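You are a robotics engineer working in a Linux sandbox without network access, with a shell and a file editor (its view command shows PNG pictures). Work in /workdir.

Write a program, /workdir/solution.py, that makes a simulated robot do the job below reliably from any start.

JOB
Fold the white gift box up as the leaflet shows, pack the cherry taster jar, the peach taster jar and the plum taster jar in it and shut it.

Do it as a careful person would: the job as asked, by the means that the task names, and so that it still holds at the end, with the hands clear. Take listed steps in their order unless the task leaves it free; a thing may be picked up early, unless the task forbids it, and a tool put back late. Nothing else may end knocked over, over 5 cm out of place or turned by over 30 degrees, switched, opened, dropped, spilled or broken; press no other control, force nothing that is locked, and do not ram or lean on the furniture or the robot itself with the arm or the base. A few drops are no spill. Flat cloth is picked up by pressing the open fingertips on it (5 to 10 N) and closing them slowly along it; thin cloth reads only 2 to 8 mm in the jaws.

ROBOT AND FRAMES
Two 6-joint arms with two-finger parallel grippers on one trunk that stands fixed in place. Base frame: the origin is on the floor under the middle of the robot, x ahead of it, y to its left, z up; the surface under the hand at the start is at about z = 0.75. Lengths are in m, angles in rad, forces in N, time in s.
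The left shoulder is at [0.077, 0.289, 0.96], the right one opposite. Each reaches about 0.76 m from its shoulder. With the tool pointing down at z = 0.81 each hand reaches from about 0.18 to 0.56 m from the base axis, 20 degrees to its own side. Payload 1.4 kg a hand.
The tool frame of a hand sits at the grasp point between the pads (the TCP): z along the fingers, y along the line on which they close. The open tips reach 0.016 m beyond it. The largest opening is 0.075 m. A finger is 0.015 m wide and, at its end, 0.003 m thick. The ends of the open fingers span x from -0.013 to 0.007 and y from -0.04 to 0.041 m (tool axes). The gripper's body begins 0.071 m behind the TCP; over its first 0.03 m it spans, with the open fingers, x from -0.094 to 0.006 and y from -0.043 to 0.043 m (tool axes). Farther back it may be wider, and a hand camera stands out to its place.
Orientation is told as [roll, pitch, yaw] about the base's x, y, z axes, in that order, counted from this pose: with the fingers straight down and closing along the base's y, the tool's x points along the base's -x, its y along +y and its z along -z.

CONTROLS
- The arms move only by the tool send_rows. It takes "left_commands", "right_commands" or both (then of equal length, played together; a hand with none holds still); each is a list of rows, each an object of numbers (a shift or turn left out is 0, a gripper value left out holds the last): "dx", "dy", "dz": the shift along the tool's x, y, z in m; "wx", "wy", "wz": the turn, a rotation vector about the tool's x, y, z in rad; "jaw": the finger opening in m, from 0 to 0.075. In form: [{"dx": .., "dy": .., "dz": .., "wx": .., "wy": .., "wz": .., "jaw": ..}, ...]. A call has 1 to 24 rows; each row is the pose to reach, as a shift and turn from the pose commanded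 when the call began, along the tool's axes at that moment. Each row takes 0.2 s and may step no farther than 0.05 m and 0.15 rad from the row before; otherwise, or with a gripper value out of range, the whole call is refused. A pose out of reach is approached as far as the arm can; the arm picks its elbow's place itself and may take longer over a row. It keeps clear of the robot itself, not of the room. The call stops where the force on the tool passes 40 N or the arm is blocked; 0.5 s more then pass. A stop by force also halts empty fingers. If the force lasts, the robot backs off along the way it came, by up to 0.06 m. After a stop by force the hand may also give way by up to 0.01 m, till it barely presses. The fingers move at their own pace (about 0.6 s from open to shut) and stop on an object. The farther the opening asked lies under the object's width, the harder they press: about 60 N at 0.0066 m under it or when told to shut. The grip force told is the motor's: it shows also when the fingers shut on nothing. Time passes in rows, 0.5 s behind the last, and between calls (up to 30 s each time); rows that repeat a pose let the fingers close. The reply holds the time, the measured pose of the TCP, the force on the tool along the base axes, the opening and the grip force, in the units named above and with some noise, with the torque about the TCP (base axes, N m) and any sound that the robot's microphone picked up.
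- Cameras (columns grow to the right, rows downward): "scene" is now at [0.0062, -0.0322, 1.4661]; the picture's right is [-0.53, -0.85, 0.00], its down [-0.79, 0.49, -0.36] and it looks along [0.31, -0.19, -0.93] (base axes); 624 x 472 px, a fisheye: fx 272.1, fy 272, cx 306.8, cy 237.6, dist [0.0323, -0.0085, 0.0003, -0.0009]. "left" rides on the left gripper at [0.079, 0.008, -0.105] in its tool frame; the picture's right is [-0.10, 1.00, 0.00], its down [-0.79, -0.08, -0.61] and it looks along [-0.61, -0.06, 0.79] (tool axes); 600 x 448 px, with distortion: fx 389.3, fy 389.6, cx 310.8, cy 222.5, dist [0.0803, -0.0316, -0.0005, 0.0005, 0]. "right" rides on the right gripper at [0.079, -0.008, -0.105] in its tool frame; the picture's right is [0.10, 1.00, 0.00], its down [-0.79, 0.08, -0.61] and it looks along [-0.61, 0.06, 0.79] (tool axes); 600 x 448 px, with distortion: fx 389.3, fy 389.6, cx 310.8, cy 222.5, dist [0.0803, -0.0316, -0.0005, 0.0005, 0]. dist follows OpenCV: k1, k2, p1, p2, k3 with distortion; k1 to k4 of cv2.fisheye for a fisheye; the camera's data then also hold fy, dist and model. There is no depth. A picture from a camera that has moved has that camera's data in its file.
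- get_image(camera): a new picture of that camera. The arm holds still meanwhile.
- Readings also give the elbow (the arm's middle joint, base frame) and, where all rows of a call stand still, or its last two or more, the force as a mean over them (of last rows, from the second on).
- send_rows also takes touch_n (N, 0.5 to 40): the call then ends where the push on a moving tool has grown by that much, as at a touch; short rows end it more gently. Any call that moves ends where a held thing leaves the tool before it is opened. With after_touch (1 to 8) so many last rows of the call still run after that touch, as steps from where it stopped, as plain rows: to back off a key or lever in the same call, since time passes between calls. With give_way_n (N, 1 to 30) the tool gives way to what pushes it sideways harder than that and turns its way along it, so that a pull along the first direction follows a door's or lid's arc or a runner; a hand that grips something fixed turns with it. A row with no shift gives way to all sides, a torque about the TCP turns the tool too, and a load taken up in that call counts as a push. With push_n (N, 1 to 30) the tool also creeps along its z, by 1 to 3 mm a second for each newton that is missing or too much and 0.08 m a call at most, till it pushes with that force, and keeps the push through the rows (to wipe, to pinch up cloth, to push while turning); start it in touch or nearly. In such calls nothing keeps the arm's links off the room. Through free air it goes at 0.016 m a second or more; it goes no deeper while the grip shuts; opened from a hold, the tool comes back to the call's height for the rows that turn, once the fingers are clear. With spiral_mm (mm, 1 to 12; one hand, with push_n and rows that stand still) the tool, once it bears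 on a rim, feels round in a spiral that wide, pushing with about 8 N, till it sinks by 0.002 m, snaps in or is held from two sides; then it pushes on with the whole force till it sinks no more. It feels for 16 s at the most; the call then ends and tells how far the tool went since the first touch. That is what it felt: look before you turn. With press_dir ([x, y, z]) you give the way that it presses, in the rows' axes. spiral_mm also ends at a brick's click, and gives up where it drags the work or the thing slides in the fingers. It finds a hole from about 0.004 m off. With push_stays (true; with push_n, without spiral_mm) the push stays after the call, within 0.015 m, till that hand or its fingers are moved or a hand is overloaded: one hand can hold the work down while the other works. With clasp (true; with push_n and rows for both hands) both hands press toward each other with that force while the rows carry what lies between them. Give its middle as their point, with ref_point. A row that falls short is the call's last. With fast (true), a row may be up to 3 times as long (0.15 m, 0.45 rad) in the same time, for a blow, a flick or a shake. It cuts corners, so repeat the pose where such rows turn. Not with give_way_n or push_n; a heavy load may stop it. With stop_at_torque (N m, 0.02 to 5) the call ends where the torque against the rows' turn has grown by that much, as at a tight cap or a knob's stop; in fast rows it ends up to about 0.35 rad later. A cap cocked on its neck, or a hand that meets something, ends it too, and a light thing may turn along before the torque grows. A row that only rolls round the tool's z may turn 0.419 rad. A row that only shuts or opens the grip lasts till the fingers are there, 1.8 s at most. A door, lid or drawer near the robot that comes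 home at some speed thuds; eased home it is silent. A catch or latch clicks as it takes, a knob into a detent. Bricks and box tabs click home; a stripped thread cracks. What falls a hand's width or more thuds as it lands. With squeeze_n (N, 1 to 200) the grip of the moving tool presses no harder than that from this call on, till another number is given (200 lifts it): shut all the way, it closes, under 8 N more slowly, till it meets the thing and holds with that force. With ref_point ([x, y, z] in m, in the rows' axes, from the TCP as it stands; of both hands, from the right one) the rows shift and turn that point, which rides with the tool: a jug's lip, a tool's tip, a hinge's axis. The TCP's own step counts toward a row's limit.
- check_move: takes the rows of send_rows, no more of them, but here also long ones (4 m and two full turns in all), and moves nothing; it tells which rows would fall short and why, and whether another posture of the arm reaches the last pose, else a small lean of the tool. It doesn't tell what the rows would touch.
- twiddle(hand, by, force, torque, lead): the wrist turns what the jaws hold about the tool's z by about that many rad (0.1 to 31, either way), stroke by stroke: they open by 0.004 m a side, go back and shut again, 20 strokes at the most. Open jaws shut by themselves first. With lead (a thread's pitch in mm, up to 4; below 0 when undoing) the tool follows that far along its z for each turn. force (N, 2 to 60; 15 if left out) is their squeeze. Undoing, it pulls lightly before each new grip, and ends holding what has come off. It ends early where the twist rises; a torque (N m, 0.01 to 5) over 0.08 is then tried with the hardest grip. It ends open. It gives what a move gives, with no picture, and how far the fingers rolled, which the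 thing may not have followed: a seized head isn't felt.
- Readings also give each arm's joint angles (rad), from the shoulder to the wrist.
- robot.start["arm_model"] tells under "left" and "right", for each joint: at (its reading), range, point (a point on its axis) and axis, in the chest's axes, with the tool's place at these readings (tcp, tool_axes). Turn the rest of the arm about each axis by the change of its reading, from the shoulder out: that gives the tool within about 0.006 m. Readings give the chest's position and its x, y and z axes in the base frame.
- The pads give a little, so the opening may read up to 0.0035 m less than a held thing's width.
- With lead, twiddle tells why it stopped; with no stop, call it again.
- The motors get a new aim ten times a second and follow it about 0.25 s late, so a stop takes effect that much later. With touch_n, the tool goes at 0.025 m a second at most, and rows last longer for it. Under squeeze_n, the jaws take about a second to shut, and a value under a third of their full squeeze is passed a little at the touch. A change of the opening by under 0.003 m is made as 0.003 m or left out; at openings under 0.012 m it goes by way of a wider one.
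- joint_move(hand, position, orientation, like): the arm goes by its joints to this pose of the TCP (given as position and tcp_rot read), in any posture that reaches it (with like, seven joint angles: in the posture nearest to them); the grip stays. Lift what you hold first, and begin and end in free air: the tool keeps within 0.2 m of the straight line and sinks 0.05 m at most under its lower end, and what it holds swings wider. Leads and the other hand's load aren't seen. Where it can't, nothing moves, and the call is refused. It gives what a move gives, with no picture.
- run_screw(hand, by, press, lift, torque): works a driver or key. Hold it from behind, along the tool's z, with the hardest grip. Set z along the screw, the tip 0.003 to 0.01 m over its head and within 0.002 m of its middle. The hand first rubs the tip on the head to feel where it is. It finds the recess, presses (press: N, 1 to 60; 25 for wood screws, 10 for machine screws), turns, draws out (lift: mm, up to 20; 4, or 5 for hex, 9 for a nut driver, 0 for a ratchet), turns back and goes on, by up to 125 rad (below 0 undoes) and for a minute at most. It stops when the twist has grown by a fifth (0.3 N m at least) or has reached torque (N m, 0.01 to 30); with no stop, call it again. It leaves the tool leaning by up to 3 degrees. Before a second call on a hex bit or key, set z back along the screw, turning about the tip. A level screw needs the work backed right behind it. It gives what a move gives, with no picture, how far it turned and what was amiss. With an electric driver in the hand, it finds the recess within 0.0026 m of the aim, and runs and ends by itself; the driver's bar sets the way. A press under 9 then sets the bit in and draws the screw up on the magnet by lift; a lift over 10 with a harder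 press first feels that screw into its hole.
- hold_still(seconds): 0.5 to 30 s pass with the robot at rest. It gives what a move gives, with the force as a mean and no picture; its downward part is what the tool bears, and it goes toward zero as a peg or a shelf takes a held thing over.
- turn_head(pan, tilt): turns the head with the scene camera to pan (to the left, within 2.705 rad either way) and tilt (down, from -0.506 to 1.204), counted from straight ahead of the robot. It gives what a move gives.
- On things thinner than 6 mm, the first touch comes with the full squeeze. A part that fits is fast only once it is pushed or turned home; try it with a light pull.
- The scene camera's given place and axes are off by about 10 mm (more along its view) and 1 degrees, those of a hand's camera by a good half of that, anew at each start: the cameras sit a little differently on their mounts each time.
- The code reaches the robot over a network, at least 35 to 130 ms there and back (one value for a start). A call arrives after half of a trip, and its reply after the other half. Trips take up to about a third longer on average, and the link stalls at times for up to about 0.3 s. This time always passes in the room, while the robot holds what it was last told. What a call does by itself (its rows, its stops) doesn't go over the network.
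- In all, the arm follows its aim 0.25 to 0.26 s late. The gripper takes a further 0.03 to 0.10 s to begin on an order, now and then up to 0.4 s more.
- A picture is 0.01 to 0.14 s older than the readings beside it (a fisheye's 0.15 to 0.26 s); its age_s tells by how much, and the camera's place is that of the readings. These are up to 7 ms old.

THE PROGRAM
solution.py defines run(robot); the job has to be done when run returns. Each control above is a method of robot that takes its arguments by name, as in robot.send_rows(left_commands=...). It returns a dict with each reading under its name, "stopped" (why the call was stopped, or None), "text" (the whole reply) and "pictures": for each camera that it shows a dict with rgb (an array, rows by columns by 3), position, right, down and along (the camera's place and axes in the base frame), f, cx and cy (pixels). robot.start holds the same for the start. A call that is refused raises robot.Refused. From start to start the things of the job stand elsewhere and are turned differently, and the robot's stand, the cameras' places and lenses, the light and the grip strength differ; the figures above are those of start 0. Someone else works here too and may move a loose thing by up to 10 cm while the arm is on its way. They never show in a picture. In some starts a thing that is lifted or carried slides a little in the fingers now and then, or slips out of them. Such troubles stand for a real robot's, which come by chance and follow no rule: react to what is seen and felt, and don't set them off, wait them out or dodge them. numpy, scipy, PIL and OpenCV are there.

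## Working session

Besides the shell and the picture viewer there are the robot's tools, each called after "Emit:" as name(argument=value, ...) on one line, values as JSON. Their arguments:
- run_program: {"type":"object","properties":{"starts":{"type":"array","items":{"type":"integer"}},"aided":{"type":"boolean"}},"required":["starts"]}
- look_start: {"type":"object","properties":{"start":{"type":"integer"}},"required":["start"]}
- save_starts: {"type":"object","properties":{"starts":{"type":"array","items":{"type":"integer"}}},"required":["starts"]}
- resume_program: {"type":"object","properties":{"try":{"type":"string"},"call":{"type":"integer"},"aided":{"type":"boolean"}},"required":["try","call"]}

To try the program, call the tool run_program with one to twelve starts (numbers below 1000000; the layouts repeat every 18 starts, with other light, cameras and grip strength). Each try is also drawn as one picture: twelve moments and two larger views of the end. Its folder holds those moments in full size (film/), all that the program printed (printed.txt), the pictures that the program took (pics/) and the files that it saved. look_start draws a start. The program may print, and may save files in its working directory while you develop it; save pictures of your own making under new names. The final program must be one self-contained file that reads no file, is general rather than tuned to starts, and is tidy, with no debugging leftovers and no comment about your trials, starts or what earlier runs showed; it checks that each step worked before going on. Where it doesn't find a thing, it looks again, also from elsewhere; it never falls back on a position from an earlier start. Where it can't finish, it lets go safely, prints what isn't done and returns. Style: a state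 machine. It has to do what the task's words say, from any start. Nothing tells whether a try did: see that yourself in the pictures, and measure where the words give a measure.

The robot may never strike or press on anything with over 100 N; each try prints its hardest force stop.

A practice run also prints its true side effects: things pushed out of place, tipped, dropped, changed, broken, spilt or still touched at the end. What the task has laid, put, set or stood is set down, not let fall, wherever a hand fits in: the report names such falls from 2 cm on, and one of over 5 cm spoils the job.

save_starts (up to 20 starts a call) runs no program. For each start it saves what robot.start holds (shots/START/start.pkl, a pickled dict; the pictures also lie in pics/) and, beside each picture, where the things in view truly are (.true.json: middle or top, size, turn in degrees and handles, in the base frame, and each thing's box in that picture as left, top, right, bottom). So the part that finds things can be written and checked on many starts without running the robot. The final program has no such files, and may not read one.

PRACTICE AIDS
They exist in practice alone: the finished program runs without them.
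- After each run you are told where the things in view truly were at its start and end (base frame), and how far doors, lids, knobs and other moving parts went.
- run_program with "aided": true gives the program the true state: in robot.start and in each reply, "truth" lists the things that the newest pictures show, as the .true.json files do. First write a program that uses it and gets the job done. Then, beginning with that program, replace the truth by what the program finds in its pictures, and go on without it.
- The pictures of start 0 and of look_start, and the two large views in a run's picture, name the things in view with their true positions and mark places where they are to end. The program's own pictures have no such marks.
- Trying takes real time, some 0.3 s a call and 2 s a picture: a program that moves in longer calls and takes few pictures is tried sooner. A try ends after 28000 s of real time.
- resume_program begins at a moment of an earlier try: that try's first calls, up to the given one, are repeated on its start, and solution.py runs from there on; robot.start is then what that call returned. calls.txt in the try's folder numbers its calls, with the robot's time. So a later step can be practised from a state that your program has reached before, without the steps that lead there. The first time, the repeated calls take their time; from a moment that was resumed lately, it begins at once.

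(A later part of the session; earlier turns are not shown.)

```bash
cd /workdir && cat src/track.py src/find.py src/plan.py
```

```text
# ---------------------------------------------------------------- following the box in pictures

def edge_samples(step=5 * MM):
    """Points along the panels' outlines: panel, place, outward normal and whether the edge is cut."""
    rows = []
    for k, p in enumerate(PANELS):
        corners = p.outline
        sense = np.sign(cv2.contourArea(corners.astype(np.float32), True))
        for i, (a, b) in enumerate(zip(corners, np.roll(corners, -1, 0))):
            length = np.linalg.norm(b - a)
            n = int(length / step + 0.2)
            for t in (np.arange(n) + 0.5) / max(n, 1):
                rows.append((k, *(a + t * (b - a)), *(sense * np.array([b[1] - a[1], a[0] - b[0]]) / length), i not in p.creases))
    rows = np.array(rows, float)
    return rows[:, 0].astype(int), rows[:, 1:3], rows[:, 3:5], rows[:, 5] > 0


def lineage():
    """Which creases move which panel."""
    moves = np.zeros((len(PANELS), len(PANELS)), bool)
    for k, p in enumerate(PANELS[1:], 1):
        moves[k] = moves[INDEX[p.parent]]
        moves[k, k] = True
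    return moves


EDGE_PANEL, EDGE_POINT, EDGE_NORMAL, EDGE_CUT = edge_samples()
MOVES = lineage()


def first_hit(frames, eye, pts):
    """For rays from the eye through points: the nearest panel met, and how far along (1 is at the point)."""
    nearest, which = np.full(len(pts), np.inf), np.full(len(pts), -1)
    for k, (p, F) in enumerate(zip(PANELS, frames)):
        origin, rays = (eye - F[:3, 3]) @ F[:3, :3], (pts - eye) @ F[:3, :3]
        level = CARD if origin[2] > CARD / 2 else 0.0
        t = (level - origin[2]) / np.where(abs(rays[:, 2]) < 1e-9, 1e-9, rays[:, 2])
        hit = (t > 0) & (t < nearest) & (p.beyond((origin + rays * t[:, None]).T) < 0)
        nearest[hit], which[hit] = t[hit], k
    return nearest, which


def visible_edges(box, view, T):
    """The edge points that a camera at T should show: panel, place, outward direction, and contrast class."""
    frames = box.frames
    eye = T[:3, 3]
    R, p = frames[EDGE_PANEL, :3, :3], frames[EDGE_PANEL, :3, 3]
    height = ((eye - p) * R[:, :, 2]).sum(1) - CARD / 2
    X = np.einsum("nij,nj->ni", R, np.c_[EDGE_POINT, CARD * (height > 0)]) + p
    N = np.einsum("nij,nj->ni", R[:, :, :2], EDGE_NORMAL)
    to_eye = eye - X
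    distance = np.linalg.norm(to_eye, axis=1)
    px = view.project(X, T)
    ok = (px > 4).all(1) & (px < view.size - 5).all(1) & (to_eye @ T[:3, 2] < -0.5 * distance * (not view.fisheye) - 0.02)
    ok[ok] = first_hit(frames, eye, X[ok] - N[ok] * 0.3 * MM)[0] > 1 - 2.5 * MM / distance[ok]
    k, X, N, cut, distance, height = EDGE_PANEL[ok], X[ok], N[ok], EDGE_CUT[ok], distance[ok], height[ok]
    facing = ((eye - X) * N).sum(1) / distance
    sideways = N + (X - eye) / distance[:, None] * facing[:, None]
    sideways /= np.linalg.norm(sideways, axis=1, keepdims=True) + 1e-9
    behind = first_hit(frames, eye, X + sideways * 2.5 * MM)[1]
    broad = abs(height) / distance > 0.15
    strong = broad & ((behind < 0) | (cut & (facing > 0.3)))
    return k[strong], X[strong], N[strong], np.cross(frames[k[strong], :3, 2], N[strong])


class Sight:
    """A picture made ready for finding the card's edges."""

    def __init__(self, view, T, balls):
        self.view, self.T = view, T
        rgb = cv2.GaussianBlur(view.rgb.astype(np.float32), (0, 0), 0.7)
        self.pale = np.log(rgb[..., 2] + 12)
        self.hidden = np.zeros(self.pale.shape, np.float32)
        centres = apply(inv(T), balls[:, :3])
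        ring = np.linspace(0, 2 * np.pi, 12, endpoint=False)
        for c, r in zip(centres, balls[:, 3] + 3 * MM):
            if c[2] > 0.3 * norm(c) and norm(c) > 1.2 * r:
                u = unit(np.cross(c, EX))
                rim = c + r * (np.outer(np.cos(ring), u) + np.outer(np.sin(ring), np.cross(unit(c), u)))
                cv2.fillConvexPoly(self.hidden, np.clip(view.pixels(rim), -2000, 2000).astype(np.int32), 1)

    def profiles(self, px, normals, offsets):
        """How much each place along the normals looks like the end of a white face."""
        at = (px[:, None] + normals[:, None] * offsets[:, None]).astype(np.float32)
        step = normals[:, None].astype(np.float32) * 0.8
        grab = lambda img, p: cv2.remap(img, p[..., 0], p[..., 1], cv2.INTER_LINEAR, borderMode=cv2.BORDER_REPLICATE)
        drop = grab(self.pale, at - step) - grab(self.pale, at + step)
        peak = (drop >= np.roll(drop, 1, 1)) & (drop > np.roll(drop, -1, 1))
        peak[:, [0, -1]] = False
        return np.clip((drop - 0.05) / 0.15, 0, 1) * peak * (grab(self.hidden, at) < 0.5)


def skew_rows(G, X):
    """Rows of the Jacobian for a small turn about the origin and a shift."""
    return np.c_[np.cross(X, G), G]


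def fit(box, sights, pose_sd, angle_sd, camera_sd, reach=(24, 12, 6, 3, 2)):
    """Fit the box and the cameras' poses to the edges in some pictures, each held to its prior by a spread."""
    n = len(PANELS)
    sd = np.r_[pose_sd, angle_sd, np.concatenate(camera_sd)] + 1e-7
    x = np.zeros(len(sd))

    def state(x):
        eyes = [nudged(sight.T, c) for sight, c in zip(sights, x[6 + n:].reshape(-1, 6))]
        return Box(nudged(box.T, x[:6]), box.angles + x[6:6 + n]), eyes

    for span in reach:
        now, eyes = state(x)
        frames = now.frames
        pivots = np.array([apply(F, p.pivot) for F, p in zip(frames, PANELS)])
        axes = np.array([F[:3, :3] @ p.axis for F, p in zip(frames, PANELS)])
        offsets = np.arange(-2 * span - 1, 2 * span + 1.1, 0.25 if span < 4 else 0.5)
        rows, votes, panels = [], [], []
        for i, (sight, T) in enumerate(zip(sights, eyes)):
            k, X, N, along = visible_edges(now, sight.view, T)
            if not len(k):
                continue
            px = sight.view.project(X, T)
            D = np.stack([sight.view.project(X + e * 1e-4, T) - px for e in np.eye(3)], -1) / 1e-4
            tangent = np.einsum("nij,nj->ni", D, along)
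            normals = np.c_[tangent[:, 1], -tangent[:, 0]] / (np.linalg.norm(tangent, axis=1, keepdims=True) + 1e-9)
            G = np.einsum("ni,nij->nj", normals, D)
            sign = np.sign((G * N).sum(1))[:, None]
            normals, G = normals * sign, G * sign
            J = np.zeros((len(k), len(x)))
            J[:, :6] = skew_rows(G, X - now.T[:3, 3])
            J[:, 6:6 + n] = (np.cross(axes[None], X[:, None] - pivots[None]) * G[:, None]).sum(2) * MOVES[k]
            J[:, 6 + n + 6 * i:12 + n + 6 * i] = -skew_rows(G, X - T[:3, 3])
            seen = sight.hidden[px[:, 1].astype(int), px[:, 0].astype(int)] < 0.5
            rows.append(J[seen] * sd)
            votes.append(sight.profiles(px, normals, offsets)[seen])
            panels.append(k[seen])
        if not rows:
            return None
        J, V, k = np.vstack(rows), np.vstack(votes), np.concatenate(panels)
        step = np.zeros(len(x))
        for width in span * np.array([1, 1, 0.8, 0.6, 0.5, 0.4, 0.4]):
            w = V * np.exp(-0.5 * ((offsets - (J @ step)[:, None]) / width) ** 2)
            total = w.sum(1)
            weight = total / (total + 0.15) / (1.5 ** 2 + width ** 2)
            H = (J.T * weight) @ J + np.eye(len(x))
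            step = np.linalg.solve(H, J.T @ (weight * (w @ offsets) / (total + 1e-9)) - x / sd)
        x = x + step * sd
    now, eyes = state(x)
    matched = total > 0.3
    return Fit(now, eyes, np.linalg.inv(H) * np.outer(sd, sd), np.bincount(k, minlength=n), np.bincount(k[matched], minlength=n))


class Fit:
    def __init__(self, box, cameras, cov, expected, found):
        self.box, self.cameras, self.cov, self.expected, self.found = box, cameras, cov, expected, found
        self.sd = np.sqrt(np.diag(cov))
        self.share = found.sum() / max(expected.sum(), 1)


# ---------------------------------------------------------------- finding things from above

def path_samples(corners, step=5 * MM):
    """Points along an anticlockwise path, and its outward normals."""
    points, normals = [], []
    for a, b in zip(np.array(corners[:-1], float), np.array(corners[1:], float)):
        t = np.arange(step / 2, norm(b - a), step) / norm(b - a)
        points += list(a + t[:, None] * (b - a))
        normals += [unit([b[1] - a[1], a[0] - b[0]])] * len(t)
    return np.array(points), np.array(normals)


def blank_outline():
    beside = np.c_[EDGE_POINT + 4 * MM * EDGE_NORMAL].T
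    free = np.min([p.beyond(beside) for p in PANELS], 0) > 0
    return EDGE_POINT[free], EDGE_NORMAL[free]


TRAY = np.array([120, 260, 11]) * MM
LEAFLET = np.array([420, 200, 270]) * MM
BLANK_OUTLINE = blank_outline()
TRAY_OUTLINE = path_samples(TRAY[:2] / 2 * [(-1, -1), (1, -1), (1, 1), (-1, 1), (-1, -1)])
LEAFLET_FOOT = path_samples([(0.08, 0.23), (0, 0.21), (0, -0.21), (0.08, -0.23)])
TABLE_CORNER = path_samples([(0, 0.9), (0, 0), (0.55, 0)], 10 * MM)


class Plan:
    """A picture laid out on a level, as if seen from straight above."""
    STEP = 4 * MM
    XS, YS = np.arange(0.05, 1.0, STEP), np.arange(-0.7, 0.8, STEP)

    def __init__(self, sight, height):
        grid = vec(self.XS[:, None], self.YS, TABLE + height)
        self.red, self.green, self.blue = np.log(np.moveaxis(sight.view.sample(grid, T=sight.T), -1, 0) + np.float32(8))
        self.clear = sight.view.sample(grid, 1 - sight.hidden, sight.T)

    def match(self, feature, contrast, outline, yaws, blur=1.0, allowed=None):
        """The best place of an outline within which a feature is higher than outside, and the share that fits."""
        smooth = cv2.GaussianBlur(feature, (0, 0), blur)
        slope = np.array(np.gradient(smooth)) * 2.5 * blur
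        slope *= self.clear / np.maximum(np.hypot(*slope), contrast)
        size = 2 * int(norm(outline[0]).max() / self.STEP) + 5
        best = -1, None
        for yaw in yaws:
            points, normals = (v @ turn(yaw * EZ)[:2, :2].T for v in outline)
            kernels = np.zeros((size, size, 2), np.float32)
            np.add.at(kernels, tuple((points / self.STEP + size // 2).round().astype(int).T), -normals / len(points))
            score = sum(cv2.filter2D(slope[i], -1, kernels[..., i], borderType=cv2.BORDER_CONSTANT) for i in (0, 1))
            if allowed is not None:
                score *= allowed
            i, j = np.unravel_index(score.argmax(), score.shape)
            if score[i, j] > best[0]:
                best = score[i, j], on_table(self.XS[i], self.YS[j], yaw)
        return best


def find_blank(sight):
    plan = Plan(sight, CARD)
    return plan.match(plan.blue, 0.15, BLANK_OUTLINE, np.arange(-180, 180, 2.5) * DEG, 1.3)


def find_tray(sight):
    plan = Plan(sight, TRAY[2])
    return plan.match(plan.red - plan.green, 0.25, TRAY_OUTLINE, np.arange(-90, 90, 2.5) * DEG)


def find_table(sight):
    """The table's near right corner; the table lies along its x and y."""
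    plan = Plan(sight, 0)
    plan.clear[plan.XS < 0.215] *= 0.3
    return plan.match(plan.red - plan.blue, 0.25, TABLE_CORNER, np.arange(-60, 60, 1.5) * DEG, 2)


def find_leaflet(sight, table):
    """The middle of the leaflet's foot; the leaflet leans along its x."""
    plan = Plan(sight, 0)
    depth = apply(inv(table), vec(plan.XS[:, None], plan.YS, TABLE))[..., 0]
    return plan.match(plan.blue, 0.25, LEAFLET_FOOT, heading(table) + np.arange(-30, 31, 1.5) * DEG, 1.3, (depth > 0.3) & (depth < 0.7))


# ---------------------------------------------------------------- room to move

FINGER = np.array([(-3.5, 13.5, 2), (3.5, 13.5, 2), (-10, 6, 2.5), (3.5, 6, 2.5), (-17, -3, 3), (-7, -3, 3), (3, -3, 3),
                   (-26, -13, 4), (-12, -13, 4), (2, -13, 4), (-37, -24, 6), (-18, -24, 6), (0, -24, 6),
                   (-55, -38, 8), (-37, -38, 8), (-19, -38, 8), (-2, -38, 8),
                   (-88, -54, 12), (-67, -52, 12), (-45, -54, 12), (-23, -54, 12), (-2, -54, 12)]) * MM
BODY = np.array([(x, y, -76, 19) for x in (-80, -44, -8) for y in (-28, 0, 28)]
                + [(-44, 0, -110, 33), (-44, 0, -150, 34), (0, 0, -122, 9), (22, 0, -122, 9), (44, 0, -122, 9),
                   (84, 0, -112, 27)]) * MM


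def hand_balls(jaw):
    """Balls (x, y, z, radius) that fill a hand, in its tool frame."""
    x, z, r = FINGER.T
    return np.vstack([np.c_[x, s * (jaw / 2 + r), z, r] for s in (1, -1)] + [BODY])


def link_balls(arm, q, base):
    """The tool's pose, and the centres and radii of balls that fill the arm from its foot to its wrist."""
    T, P, axes = arm.chain.forward(q)
    foot, shoulder, elbow, wrist, bend = np.moveaxis(P, -2, 0)[:5]
    back = np.cross(unit(wrist - elbow), axes[..., 2, :])
    balls = [(foot, 45)] + [(shoulder + t * (elbow - shoulder), 42) for t in (0, 0.25, 0.5, 0.75, 1)]
    balls += [(elbow + t * (wrist - elbow) + back * 50 * MM * (1 - t), 42) for t in (0, 0.25, 0.5, 0.75, 1)]
    balls += [(bend, 40), (2 * bend - apply(T, arm.chain.wrist), 37)]
    centres = apply(base, np.stack([c for c, _ in balls], -2))
    return base @ T, centres, np.array([r for _, r in balls]) * MM


def all_balls(arm):
    """The balls of an arm as it stands, in the base frame."""
    T, centres, radii = link_balls(arm, arm.q, arm.base())
    hand = hand_balls(arm.gap)
    return np.c_[np.vstack([apply(T, hand[:, :3]), centres]), np.r_[hand[:, 3], radii]]


class Slab:
    """An obstacle: an upright block."""

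    def __init__(self, x, y, yaw, length, width, top):
        self.seat, self.half, self.top = on_table(x, y, yaw), np.array([length, width]) / 2, top

    def distance(self, pts):
        """How far points (3 by n) are from the block."""
        F = inv(self.seat).astype(np.float32)
        d = F[:3, :3] @ pts + F[:3, 3:]
        d[:2] = abs(d[:2]) - self.half[:, None]
        d[2] -= self.top
        return np.sqrt((np.maximum(d, 0) ** 2).sum(0)) + np.minimum(d.max(0), 0)


ROBOT_BODY = [Slab(0, 0, 0, 0.32, 0.84, 0.15), Slab(0, 0, 0, 0.12, 0.12, 0.8)]


def want(room):
    """The cost of being short of room; a room of 1 is the least that is comfortable."""
    return np.maximum(1.6 - room, 0) ** 2 + 20 * np.clip(0.8 - room, 0, 0.5) ** 2


def columns(pts):
    return np.ascontiguousarray(pts.reshape(-1, 3).T, np.float32)


class Posture:
    """Many postures of one arm at once, as balls: its true ones, or those that the robot is told."""

    def __init__(self, arm, q, jaw, told=False):
        T, links, radii = link_balls(arm, q, np.eye(4) if told else arm.base())
        hand = hand_balls(jaw) if arm.load is None else np.vstack([hand_balls(jaw), arm.load])
        self.centres = np.concatenate([apply(T, hand[:, :3]), links], -2).astype(np.float32)
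        self.radii = np.r_[hand[:, 3], radii].astype(np.float32)
        self.outer = np.r_[:len(hand), len(self.radii) - 4:len(self.radii)]
        self.depth = np.r_[TIP[2] - hand[:, 2], [0.2] * 4]
        self.need = np.clip(2 * MM + 0.08 * self.depth, 2 * MM, 14 * MM).astype(np.float32)
        self.coarse = np.flatnonzero((self.radii > 7 * MM) | (self.radii < 2.2 * MM))

    def room_at(self, box, seat, touched=(), depth=0):
        """Each outer ball's clearance from the box, in units of its need; the fingers' ends may touch some panels."""
        centres = apply(inv(seat), self.centres[:, self.outer])
        gap = box.distance(columns(centres), touched, np.tile(self.depth < depth, len(centres)))
        return (gap.reshape(len(centres), -1) - self.radii[self.outer]) / self.need

    def room_among(self, obstacles):
        pts = columns(self.centres[:, self.outer])
        gap = np.min([slab.distance(pts) for slab in obstacles], 0).reshape(len(self.centres), -1)
        return (gap - self.radii[self.outer]) / (self.need + 6 * MM)

    def room(self, box, obstacles):
        return np.minimum(self.room_at(box.local(), box.seat()), self.room_among(obstacles))

    def room_from(self, other):
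        a, b = self.centres[:, self.coarse], other.centres[:, other.coarse]
        squares = (a * a).sum(2)[:, :, None] + (b * b).sum(2)[:, None] - 2 * a @ np.swapaxes(b, 1, 2)
        gap = np.sqrt(np.maximum(squares, 0)) - self.radii[self.coarse, None] - other.radii[other.coarse]
        return gap.reshape(len(gap), -1).min(1) / (14 * MM)


class Pair:
    """The true and the told postures of an arm; both must keep clear of the other arm's."""

    def __init__(self, arm, q, jaw, give=0):
        self.true, self.told = Posture(arm, q, jaw), Posture(arm, q - arm.bend(q) + give, jaw, told=True)

    def room_from(self, other):
        return np.minimum(self.true.room_from(other.true), self.told.room_from(other.told))


def standing(arm):
    return Pair(arm, arm.q[None], arm.gap, arm.chain.inverse(arm.aim)[0] - arm.chain.inverse(arm.reading)[0])


def minimise(cost, x, lo, hi, rounds, keep=30, children=120):
    """Improve the rows of x by differential evolution; cost(x, bound) may skip rows that can't beat the bound."""
    c = cost(x, np.inf)
    for _ in range(rounds):
        best = np.argsort(c)[:keep]
        x, c = x[best], c[best]
        parent, a, b = x[RANDOM.integers(len(x), size=(3, children))]
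        reach = RANDOM.uniform(0, 1, (children, 1))
        new = parent + 0.7 * reach * (a - b) * (RANDOM.random(a.shape) < 0.6)
        new = np.clip(new + 0.12 * reach ** 2 * (hi - lo) * RANDOM.normal(size=a.shape) * (RANDOM.random(a.shape) < 0.4), lo, hi)
        x, c = np.vstack([x, new]), np.r_[c, cost(new, c[-1])]
    return x[c.argmin()], c.min()


def route(arm, goal, jaw, other, box, obstacles):
    """Joint angles that lead an arm through free air to a goal, or None."""
    start = arm.q
    beside = standing(other)
    t = np.linspace(0, 1, 9)[1:, None]

    def judge(vias):
        stops = np.concatenate([np.tile(start, (len(vias), 1, 1)), vias.reshape(-1, 2, 6), np.tile(goal, (len(vias), 1, 1))], 1)
        legs = np.diff(stops, axis=1)
        q = (stops[:, :-1, None] + t * legs[:, :, None]).reshape(-1, 6)
        pair = Pair(arm, q, jaw)
        room = np.c_[pair.true.room(box, obstacles), pair.room_from(beside)].reshape(len(vias), 24, -1)
        gaps = norm(np.diff(pair.true.centres[:, 0].reshape(len(vias), 24, 3), axis=1))
        length = (legs ** 2 * [4, 4, 4, 1, 1, 0.5]).sum((1, 2)) ** 0.5
        return want(room[:, :-1] / 2.5).sum((1, 2)) + 3 * want(room).sum((1, 2)) + length + 300 * (gaps ** 2).sum(1), room.min((1, 2))

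    lo, hi = np.tile(arm.chain.lo + 0.15, 2), np.tile(arm.chain.hi - 0.15, 2)
    straight = np.r_[(2 * start + goal) / 3, (start + 2 * goal) / 3]
    vias = straight
    for spread, rounds in ((0.25, 6), (0.6, 16)):
        if judge(vias[None])[1][0] > (3 if vias is straight else 1):
            break
        tries = np.clip(straight + spread * RANDOM.normal(size=(60, 12)), lo, hi)
        vias = minimise(lambda x, _: judge(x)[0], np.vstack([vias, tries]), lo, hi, rounds, 10, 30)[0]
    here = Pair(arm, start[None], jaw)
    least = min(0.3, here.true.room(box, obstacles).min() - 0.3, here.room_from(beside)[0] - 0.3)
    return np.vstack([vias.reshape(2, 6), goal]) if judge(vias[None])[1][0] > least else None


def tool_turn(lean_x, lean_y, roll):
    """A tool rolled about the vertical, its fingers then swung toward x and y by these angles."""
    return turn(vec(lean_y, -lean_x, 0)) @ turn(vec(0, 0, roll)) @ DOWN


def placed(R, p, point=TIP):
    """The tool pose that has a point of the tool at p."""
    return pose(R, p - rotate(R, point))


def backed(T, distance):
    return shifted(T, -np.asarray(distance)[..., None] * T[..., :3, 2])


GAZE = unit([-0.42, 0, 0.91])


def viewpoints(arm, target, distance, count):
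    """Random reachable postures whose camera has the target in the clear part of its picture."""
    R = tool_turn(*RANDOM.uniform(-1.1, 1.1, (2, count)), RANDOM.uniform(-np.pi, np.pi, count))
    q, leeway = arm.solve(placed(R, target, arm.mount[:3, 3] + GAZE * RANDOM.uniform(*distance, (count, 1))))
    return q[leeway > 0.15]
```

```bash
cd /workdir && cat src/rig.py src/step.py src/motions.py src/jobs.py
```

```text
# ---------------------------------------------------------------- the robot

class Rig:
    """Moves the arms along paths of true joint angles, and takes pictures."""

    def __init__(self, robot):
        self.robot = robot
        self.arms = [Arm(robot.start, side) for side in ("left", "right")]
        self.scene_error = np.zeros(6)
        self.reply = robot.start

    def other(self, arm):
        return self.arms[arm is self.arms[0]]

    def take(self, reply):
        self.reply = reply
        for arm in self.arms:
            arm.read(reply)
        return reply

    def rows(self, ways, speed):
        """For each arm its pose and opening in every row, along straight lines between the aims of its joints."""
        stops = np.arange(len(next(iter(ways.values()))))
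        along = lambda way, t: np.stack([np.interp(t, stops, k) for k in way.T], -1)
        t, steps = np.linspace(0, stops[-1], 16 * stops[-1] + 1), []
        for arm, way in ways.items():
            fine = along(way, t)
            T = arm.chain.forward(fine[:, :6])[0]
            steps += [norm(np.diff(T[:, :3, 3], axis=0)) / (0.2 * speed),
                      norm(rotvec(T[1:, :3, :3] @ np.swapaxes(T[:-1, :3, :3], 1, 2))) / min(0.13, 1.2 * speed),
                      np.abs(np.diff(fine[:, :6], axis=0)).max(1) / 0.16, np.abs(np.diff(fine[:, 6])) / 0.02]
        count = np.r_[0, np.cumsum(np.max(steps, 0) + 1e-6)]
        t = np.interp(np.linspace(0, count[-1], int(count[-1]) + 2)[1:], count, t)
        paths = {arm: along(way, t) for arm, way in ways.items()}
        return {arm: list(zip(arm.chain.forward(path[:, :6])[0], path[:, 6])) for arm, path in paths.items()}

    def move_together(self, motions, speed=0.18, rest=0, **options):
        """Take arms through joint angles, leaning on the soft joints so that the fingertips exert given forces."""
        ways = {}
        for arm, (qs, jaws, forces) in motions.items():
            aims = np.vstack([arm.chain.inverse(arm.aim)[0], qs - arm.bend(qs) + arm.give(qs, forces)])
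            ways[arm] = np.c_[aims, np.r_[arm.jaw, np.broadcast_to(jaws, len(qs))]]
        steps = {arm: rows + rows[-1:] * rest for arm, rows in self.rows(ways, speed).items()}
        while any(steps.values()):
            commands, before = {}, {}
            for arm, rows in steps.items():
                before[arm] = [arm.aim] + [T for T, _ in rows]
                back, sent, last = inv(arm.aim), [], rows[-1][1]
                for arm.aim, jaw in rows[:24]:
                    D = back @ arm.aim
                    sent.append(dict(zip(("dx", "dy", "dz", "wx", "wy", "wz"), map(float, np.r_[D[:3, 3], rotvec(D[:3, :3])]))))
                    if abs(jaw - arm.jaw) > 4 * MM or (jaw == last and jaw != arm.jaw):
                        sent[-1]["jaw"] = arm.jaw = float(np.clip(jaw, 0, WIDE))
                commands[arm.side + "_commands"] = sent
                del rows[:24]
            if self.take(self.robot.send_rows(**commands, **options))["stopped"]:
                for arm in motions:
                    arm.aim = arm.reading
                return False
            short = re.search(r"out of reach.*?row (\d+)", self.reply["text"])
            if short:
                for arm in motions:
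                    arm.aim, arm.astray = before[arm][int(short[1]) - 1], True
                return False
        return True

    def settle(self, arm):
        """In free air, tell an arm its pose anew if a row has fallen short."""
        if arm.astray:
            T, angles = arm.reading, self.reply[arm.side + "_joint angles"]
            turned = Rotation.from_matrix(T[:3, :3] @ DOWN).as_euler("xyz")
            try:
                self.take(self.robot.joint_move(hand=arm.side, position=T[:3, 3].tolist(), orientation=turned.tolist(), like=list(angles)))
                arm.aim, arm.astray = T, False
            except self.robot.Refused:
                pass

    def move(self, arm, qs, jaws=None, forces=np.zeros(3), **options):
        return self.move_together({arm: (np.atleast_2d(qs), arm.jaw if jaws is None else jaws, forces)}, **options)

    def sight(self, arm=None):
        """A picture from a hand's camera, or from the scene camera, with the camera's true pose."""
        name = arm.side if arm else "scene"
        self.picture = self.robot.get_image(camera=name)
        view = View(self.picture["pictures"][name])
        T = arm.camera(view.T) if arm else nudged(view.T, self.scene_error)
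        return Sight(view, T, np.vstack([all_balls(a) for a in self.arms]))


# ---------------------------------------------------------------- planning a step for one or two hands

class Key:
    """A pose of a hand in the frame of the box's seat, for many candidate plans at once.

    Keys are played by stage; those of two hands in the same stage are played together.
    """

    def __init__(self, stage, T, jaw, box, force=np.zeros(3), touched=(), depth=30 * MM, speed=0.1, rest=0, **options):
        self.stage, self.T, self.jaw, self.box, self.touched, self.depth = stage, T, jaw, box, touched, depth
        self.force = np.broadcast_to(force, T.shape[:-2] + (3,))
        self.pace = dict(speed=speed, rest=rest, **options)


def moments(all_keys):
    """The keys in their order; each moment tells for the hands that move which of their keys they go to."""
    order = []
    for stage in sorted({key.stage for keys in all_keys for key in keys}):
        lists = [[(hand, i) for i, key in enumerate(keys) if key.stage == stage] for hand, keys in enumerate(all_keys)]
        order += [dict(pairs) for pairs in zip(*filter(None, lists))]
    return order


class Job:
    """What the hands do in one step, the holding hand first, and the search for the details of their motions."""

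    def __init__(self, cell, *motions):
        self.cell, self.motions = cell, motions
        self.lo, self.hi = np.array([b for m in motions for b in m.bounds], float).T
        self.cuts = np.cumsum([len(m.bounds) for m in motions])

    def keys(self, x):
        return [m.keys(*part) for m, part in zip(self.motions, np.split(x.T, self.cuts))]

    def reach(self, arms, seats, all_keys):
        """The joint angles and their aims at all keys, what their nearness to limits costs, and the least room."""
        joints, cost, least = [], 0, np.inf
        for arm, keys in zip(arms, all_keys):
            T, force = seats @ np.array([key.T for key in keys]), rotate(seats, np.array([key.force for key in keys]))
            q, leeway = arm.solve(T)
            levers = arm.levers(q)
            give = (levers * force[..., None, :]).sum(-1) / STIFFNESS
            lag = norm((levers * give[..., None]).sum(-2))
            tips = apply(T, TIP)
            borne = np.where(tips[..., 2] < TABLE + 10 * MM, self.cell.inside_table(tips) / (8 * MM), 9)
            room = np.min([leeway / 0.07, arm.leeway(q + give) / 0.07, (78 * MM - lag) / (7 * MM), borne], 0)
            jumps = np.maximum(abs(np.diff(q, axis=0)) - 0.9, 0).sum((0, 2))
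            cost, least = cost + want(room).sum(0) + 10 * jumps, np.minimum(least, room.min(0) - 2 * jumps)
            joints.append(np.array([q, give]))
        return joints, cost, least

    def rooms(self, arms, seats, all_keys, joints):
        rooms, hands, seen = [], {}, set()
        for moment in moments(all_keys):
            for hand, i in moment.items():
                key, (q, give) = all_keys[hand][i], joints[hand][:, i]
                hands[hand] = key, Pair(arms[hand], q, key.jaw, give)
                if id(key.T) not in seen:
                    rooms.append(hands[hand][1].true.room_among(self.cell.obstacles))
                    seen.add(id(key.T))
            box = key.box or box
            for key, pair in hands.values():
                if (id(key.T), key.jaw, id(box)) not in seen:
                    rooms.append(pair.true.room_at(box, seats, key.touched, key.depth))
                    seen.add((id(key.T), key.jaw, id(box)))
            if len(hands) == 2:
                rooms += [hands[0][1].room_from(hands[1][1])[:, None]] * 2
        return np.concatenate(rooms, 1)

    def judge(self, arms, x, bound):
        """The cost of candidate plans, each with the seat's x, y and yaw at its end, and how much room they leave."""
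        seats, keys = on_table(*x[:, -3:].T), self.keys(x)
        joints, cost, least = self.reach(arms, seats, keys)
        cost += sum(m.cost(*part) for m, part in zip(self.motions, np.split(x.T, self.cuts)))
        cost += self.motions[0].strain(*keys) + self.cell.seat_cost(seats, keys)
        live = np.flatnonzero((cost < bound) & (least > -3))
        live = live[np.argsort(cost[live])[:200]]
        cost += 3000
        if len(live):
            room = self.rooms(arms, seats[live], self.keys(x[live]), [q[:, :, live] for q in joints])
            cost[live] += np.minimum(want(room).sum(1), 2900) - 3000
            least[live] = np.minimum(least[live], room.min(1))
        return cost, least

    def search(self, arms, roam=0.0, rounds=25, first=None):
        """A plan for these arms, with the box where it is or up to a distance away."""
        seat = self.cell.box.seat()
        here, span = np.r_[seat[:2, 3], heading(seat)], roam * np.array([1, 1, 14])
        lo, hi = np.r_[self.lo, here - span], np.r_[self.hi, here + span]
        if first is None:
            x = RANDOM.uniform(lo, hi, (1500, len(lo)))
        else:
            x = np.clip(first + 0.03 * (hi - lo) * RANDOM.normal(size=(100, len(lo))) * (np.arange(100) > 0)[:, None], lo, hi)
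        x = minimise(lambda x, bound: self.judge(arms, x, bound)[0], x, lo, hi, rounds)[0]
        cost, least = self.judge(arms, x[None], np.inf)
        return Choice(self, arms, x, cost[0], least[0])

    def best(self, roam=0.0):
        """Search with each arm in each part; search again while the best plan is cramped; then polish it."""
        choices = [self.search(arms, roam, 15) for arms in (self.cell.arms, self.cell.arms[::-1])]
        least = min(choice.cost for choice in choices)
        for _ in range(3):
            if min(choice.cost for choice in choices) > 4:
                choices += [self.search(c.arms, roam, 20) for c in choices[:2] if c.cost < 3 * least + 30]
        first = min(choices, key=lambda choice: choice.cost)
        return self.search(first.arms, roam, 25, first.x)


class Choice:
    """A job with its details settled."""

    def __init__(self, job, arms, x, cost, room):
        self.job, self.arms, self.x, self.cost, self.room = job, arms, x, cost, room
        self.seat, self.keys = on_table(*x[-3:]), job.keys(x)


# ---------------------------------------------------------------- motions of one hand at the box

LEAN, ROLL = (-1.0, 1.0), (-4.0, 4.0)
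TURN = [LEAN, LEAN, ROLL]
HOVER = 7 * MM
READY, HOLD, WORK, LEAVE = 0, 10, 20, 30


def raised(T, height):
    return shifted(T, height * EZ)


class Motion:
    """A family of ways for a hand: the bounds of its numbers, its keys for given numbers, and what they cost."""

    def cost(self, *numbers):
        return 0

    def strain(self, *all_keys):
        return 0


class Press(Motion):
    """The shut fingertips hold a panel down on the table."""

    def __init__(self, box, panel, xs, ys, force):
        self.now, self.box, self.panel, self.force = box.local(), box.flat(panel), panel, force
        self.bounds = [xs, ys] + TURN

    def keys(self, x, y, *turned):
        R = tool_turn(*turned)
        T = placed(R, self.box.spot(self.panel, x, y, HOVER / MM))
        touch = placed(R, self.now.spot(self.panel, x, y, 8))
        above = backed(touch, 35 * MM)
        return [Key(HOLD, above, 0, self.now), Key(HOLD, touch, 0, self.now), Key(HOLD + 1, T, 0, self.box, self.force, speed=0.06, rest=1),
                Key(LEAVE, T, 0, None), Key(LEAVE, above, 0, None)]

    def cost(self, x, y, lean_x, lean_y, roll):
        return 2 * (lean_x ** 2 + lean_y ** 2)

    def strain(self, held, work):
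        """What it costs that the other hand's push tends to spin the box about this hold."""
        twist = [abs(np.cross(apply(key.T, TIP) - apply(held[2].T, TIP), key.force)[..., 2]) for key in work]
        return 5 * (np.max(twist, 0) / (12 * MM * norm(self.force))) ** 2


class Drag(Motion):
    """One of two hands that press lightly on the lying card and slide it over the table."""

    def __init__(self, box, stops):
        self.now, self.box, self.stops = box.local(), box.flat(), stops
        self.lying = [p for p, corners in zip(PANELS, self.box.corners()) if corners[:, 2].max() < CARD]
        self.bounds = [(-0.21, 0.21), (-0.1, 0.25)] + TURN * 2

    def keys(self, x, y, *turned):
        start, end = np.array(turned[:3]), np.array(turned[3:])
        tips = [rotate(stop, vec(x, y, HOVER)) + stop[:3, 3] for stop in self.stops]
        poses = [placed(tool_turn(*start + t * (end - start)), tip) for t, tip in zip(np.linspace(0, 1, len(tips)), tips)]
        boxes = [self.box.at(stop) for stop in self.stops]
        keys = [Key(READY, backed(poses[0], 50 * MM), 0, self.now), Key(HOLD, poses[0], 0, boxes[0], -8 * EZ, speed=0.06, rest=1)]
        for T, box, way in zip(poses[1:], boxes[1:], np.diff(tips, axis=0)):
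            keys.append(Key(WORK, T, 0, box, 2 * way / (norm(way)[..., None] + 5 * MM) - 8 * EZ, speed=0.07))
        return keys + [Key(WORK, T, 0, box, -5 * EZ, rest=1), Key(LEAVE, T, 0, box), Key(LEAVE, backed(T, 50 * MM), 0, box)]

    def cost(self, x, y, *turned):
        on_card = -np.min([p.beyond(np.array([x, y])) for p in self.lying], 0)
        return 10 * want(on_card / (9 * MM)) + sum(turned[i] ** 2 for i in (0, 1, 3, 4)) + 0.3 * (turned[2] - turned[5]) ** 2

    def strain(self, one, other):
        return 10 * want(norm(apply(one[1].T, TIP) - apply(other[1].T, TIP)) / 0.13)


class Pry(Motion):
    """A finger's pad pushes against the front wall's cut edge and lifts it by friction, turning the floor about the back crease."""
    JAW, LEAN = 40 * MM, 9 * DEG

    def __init__(self, box, push):
        self.states, self.push = [box.folded({"back": a}).flat("back") for a in (0, 10, 21, 32, 44)], push
        self.bounds = [(-78, 78), (0.02, 0.25), (-1, 1)]

    def keys(self, x, heel, flip):
        R, pad = tool_turn(heel * np.sign(flip), self.LEAN, np.pi * (flip < 0)), vec(0, -np.sign(flip) * self.JAW / 2, TIP[2])
        at = lambda box, beyond: placed(R, box.spot("front", x, -112.4 - beyond, 0) + HOVER * EZ, pad)
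        flat, last, touched = self.states[0], self.states[-1], ("front",)
        outside, edge = at(flat, 12), at(flat, 0)
        keys = [Key(WORK, raised(outside, 30 * MM), self.JAW, flat), Key(WORK, outside, self.JAW, flat, -4.5 * EZ, speed=0.06, rest=1),
                Key(WORK, edge, self.JAW, flat, [0, 5, -6], touched, speed=0.04),
                Key(WORK, edge, self.JAW, flat, [0, self.push, -5], touched, speed=0.04)]
        keys += [Key(WORK, at(box, 0), self.JAW, box, rotate(box.T, [0, self.push, -0.5]), touched, speed=0.04) for box in self.states[1:]]
        return keys + [Key(WORK, at(last, 12), self.JAW, last, speed=0.08)]

    def cost(self, x, heel, flip):
        return 30 * (heel - 0.1) ** 2 + 10 * want(abs(x) / 16)


class Sweep(Motion):
    """The shut fingertips push on a panel's outer face and turn it about its crease."""

    def __init__(self, box, crease, start, end, angle, press=1.0, touched=(), early=False):
        self.now, self.box, self.crease, self.press = box.local(), box.flat(), crease, press
        self.early, self.touched = early, (crease,) + touched
        first = max(box[crease] + 5, 25)
        self.states = [self.box.folded({crease: a}) for a in np.linspace(first, angle, int((angle - first) / 36) + 2)]
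        self.bounds = start + TURN + end + TURN

    def keys(self, *numbers):
        k = INDEX[self.crease]
        start, end = np.array(numbers[:5]), np.array(numbers[5:])
        keys = self.entry(*start)
        for box, t in zip(self.states, np.linspace(0, 1, len(self.states))):
            x, y, *turned = np.r_[start[:2] + t * t * (end - start)[:2], start[2:] + t * (end - start)[2:]]
            R, normal, out = tool_turn(*turned), box.frames[k, :3, 2], rotate(box.frames[k], PANELS[k].out)
            wedge = np.clip(-R[..., 2] @ normal, 0, 0.7)[..., None]
            push = PANELS[k].moment / ((vec(x, y, 0) * MM - PANELS[k].pivot) @ PANELS[k].out)[..., None]
            T = placed(R, box.spot(self.crease, x, y, -4))
            stage = HOLD + 1 if self.early and t == 0 else WORK
            keys.append(Key(stage, T, 0, box, push * (normal - wedge * out) * (1 if t else 0.6), self.touched, speed=0.08))
        return keys + [Key(WORK, T, 0, box, normal * push * self.press, self.touched, rest=5),
                       Key(WORK, backed(T, 20 * MM), 0, box, touched=self.touched), Key(WORK, backed(T, 75 * MM), 0, box)]

    def entry(self, x, y, *turned):
        """The way behind the panel, along the fingers."""
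        box, stage = (self.now, READY) if self.early else (self.box, WORK)
        R = tool_turn(*turned)
        inside = box.spot(self.crease, x, y, -18)
        inside[..., 2] = np.maximum(inside[..., 2], HOVER)
        T = placed(R, inside)
        return [Key(stage, backed(T, 50 * MM), 0, box), Key(stage, backed(T, 20 * MM), 0, box, speed=0.08), Key(stage, T, 0, box, speed=0.08)]

    def cost(self, *numbers):
        start, end = np.array(numbers[:5]), np.array(numbers[5:])
        spots = [(start + t * (end - start))[:2] * MM for t in np.linspace(0, 1, 5)]
        off_card = [np.min([PANELS[INDEX[name]].beyond(spot) for name in self.touched], 0) for spot in spots]
        return 0.3 * ((end - start)[2:] ** 2).sum(0) + 10 * want(-off_card[0] / (4.5 * MM)) + want(-np.max(off_card, 0) / (3 * MM) + 1)


class Pinch(Motion):
    """The fingers take a panel by its faces and lead it through some states of the box."""
    OPEN, REACH = 26 * MM, 85 * MM

    def __init__(self, box, panels, xs, ys, ways, states, forces):
        self.now, self.panels, self.states, self.forces = box.local(), panels, states, forces
        self.bounds = [xs, ys, ways, (-1, 1)]

    def keys(self, x, y, way, flip):
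        along, across = vec(np.cos(way), np.sin(way), 0), vec(0, 0, np.sign(flip))
        grip = pose(np.stack([np.cross(across, along), across, along], -1), vec(x, y, 1.5) * MM)
        at = lambda box: box.frames[INDEX[self.panels[0]]] @ grip
        held = dict(touched=self.panels, depth=self.REACH)
        T = at(self.now)
        keys = [Key(HOLD, backed(T, 65 * MM), self.OPEN, self.now), Key(HOLD, T, self.OPEN, self.now, speed=0.08, rest=1),
                Key(HOLD, T, 0, self.now, **held, rest=5, squeeze_n=30)]
        for box, force in zip(self.states, self.forces):
            T = at(box)
            keys.append(Key(WORK, T, 0, box, force, **held, speed=0.12, rest=5 * int(norm(force) > 0.99 * norm(self.forces).max() > 0)))
        return keys + [Key(LEAVE, T, self.OPEN, None, rest=2), Key(LEAVE, backed(T, 65 * MM), self.OPEN, None)]

    def cost(self, x, y, way, flip):
        spots = [np.array([x + d * np.cos(way), y + d * np.sin(way)]) * MM for d in (-8, 12)]
        off_card = [np.min([PANELS[INDEX[name]].beyond(spot) for name in self.panels], 0) for spot in spots]
        return 10 * want(-np.max(off_card, 0) / (6 * MM))


LID_PARTS = ("lid", "tuck", ("wing", 1), ("wing", -1))
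ALONG_WALL = (-80, 80)


def pry_job(box):
    return Press(box, "back", ALONG_WALL, (60, 100), vec(0, -3, -21)), Pry(box, 10.5)


def raise_front_job(box):
    return (Press(box, "floor", ALONG_WALL, (-25, 10), vec(0, -2, -21)),
            Sweep(box, "front", [ALONG_WALL, (-105, -98)], [ALONG_WALL, (-102, -98)], 70, early=True))


def raise_back_job(box):
    return (Press(box, "floor", ALONG_WALL, (-30, 20), -20 * EZ),
            Sweep(box, "back", [(-100, 100), (170, 258)], [(-75, 75), (140, 250)], 110, touched=LID_PARTS))


def crease_back_job(box):
    flat = box.flat()
    angles = list(np.linspace(box["back"], 166, 5)[1:]) + [140, 115, 88]
    states = [flat.folded({"back": a, "front": min(box["front"], 175 - a)}) for a in angles]
    return (Pinch(box, LID_PARTS, (-125, 125), (150, 258), (-np.pi, 0), states, np.outer([1, 2.5, 3.5, 4, 2, 1, 0], -EZ)),)


def crease_front_job(box):
    return (Press(box, "floor", ALONG_WALL, (15, 45), vec(0, -3.5, -21)),
            Sweep(box, "front", [ALONG_WALL, (-105, -98)], [ALONG_WALL, (-102, -96)], 172, 1.6))
```

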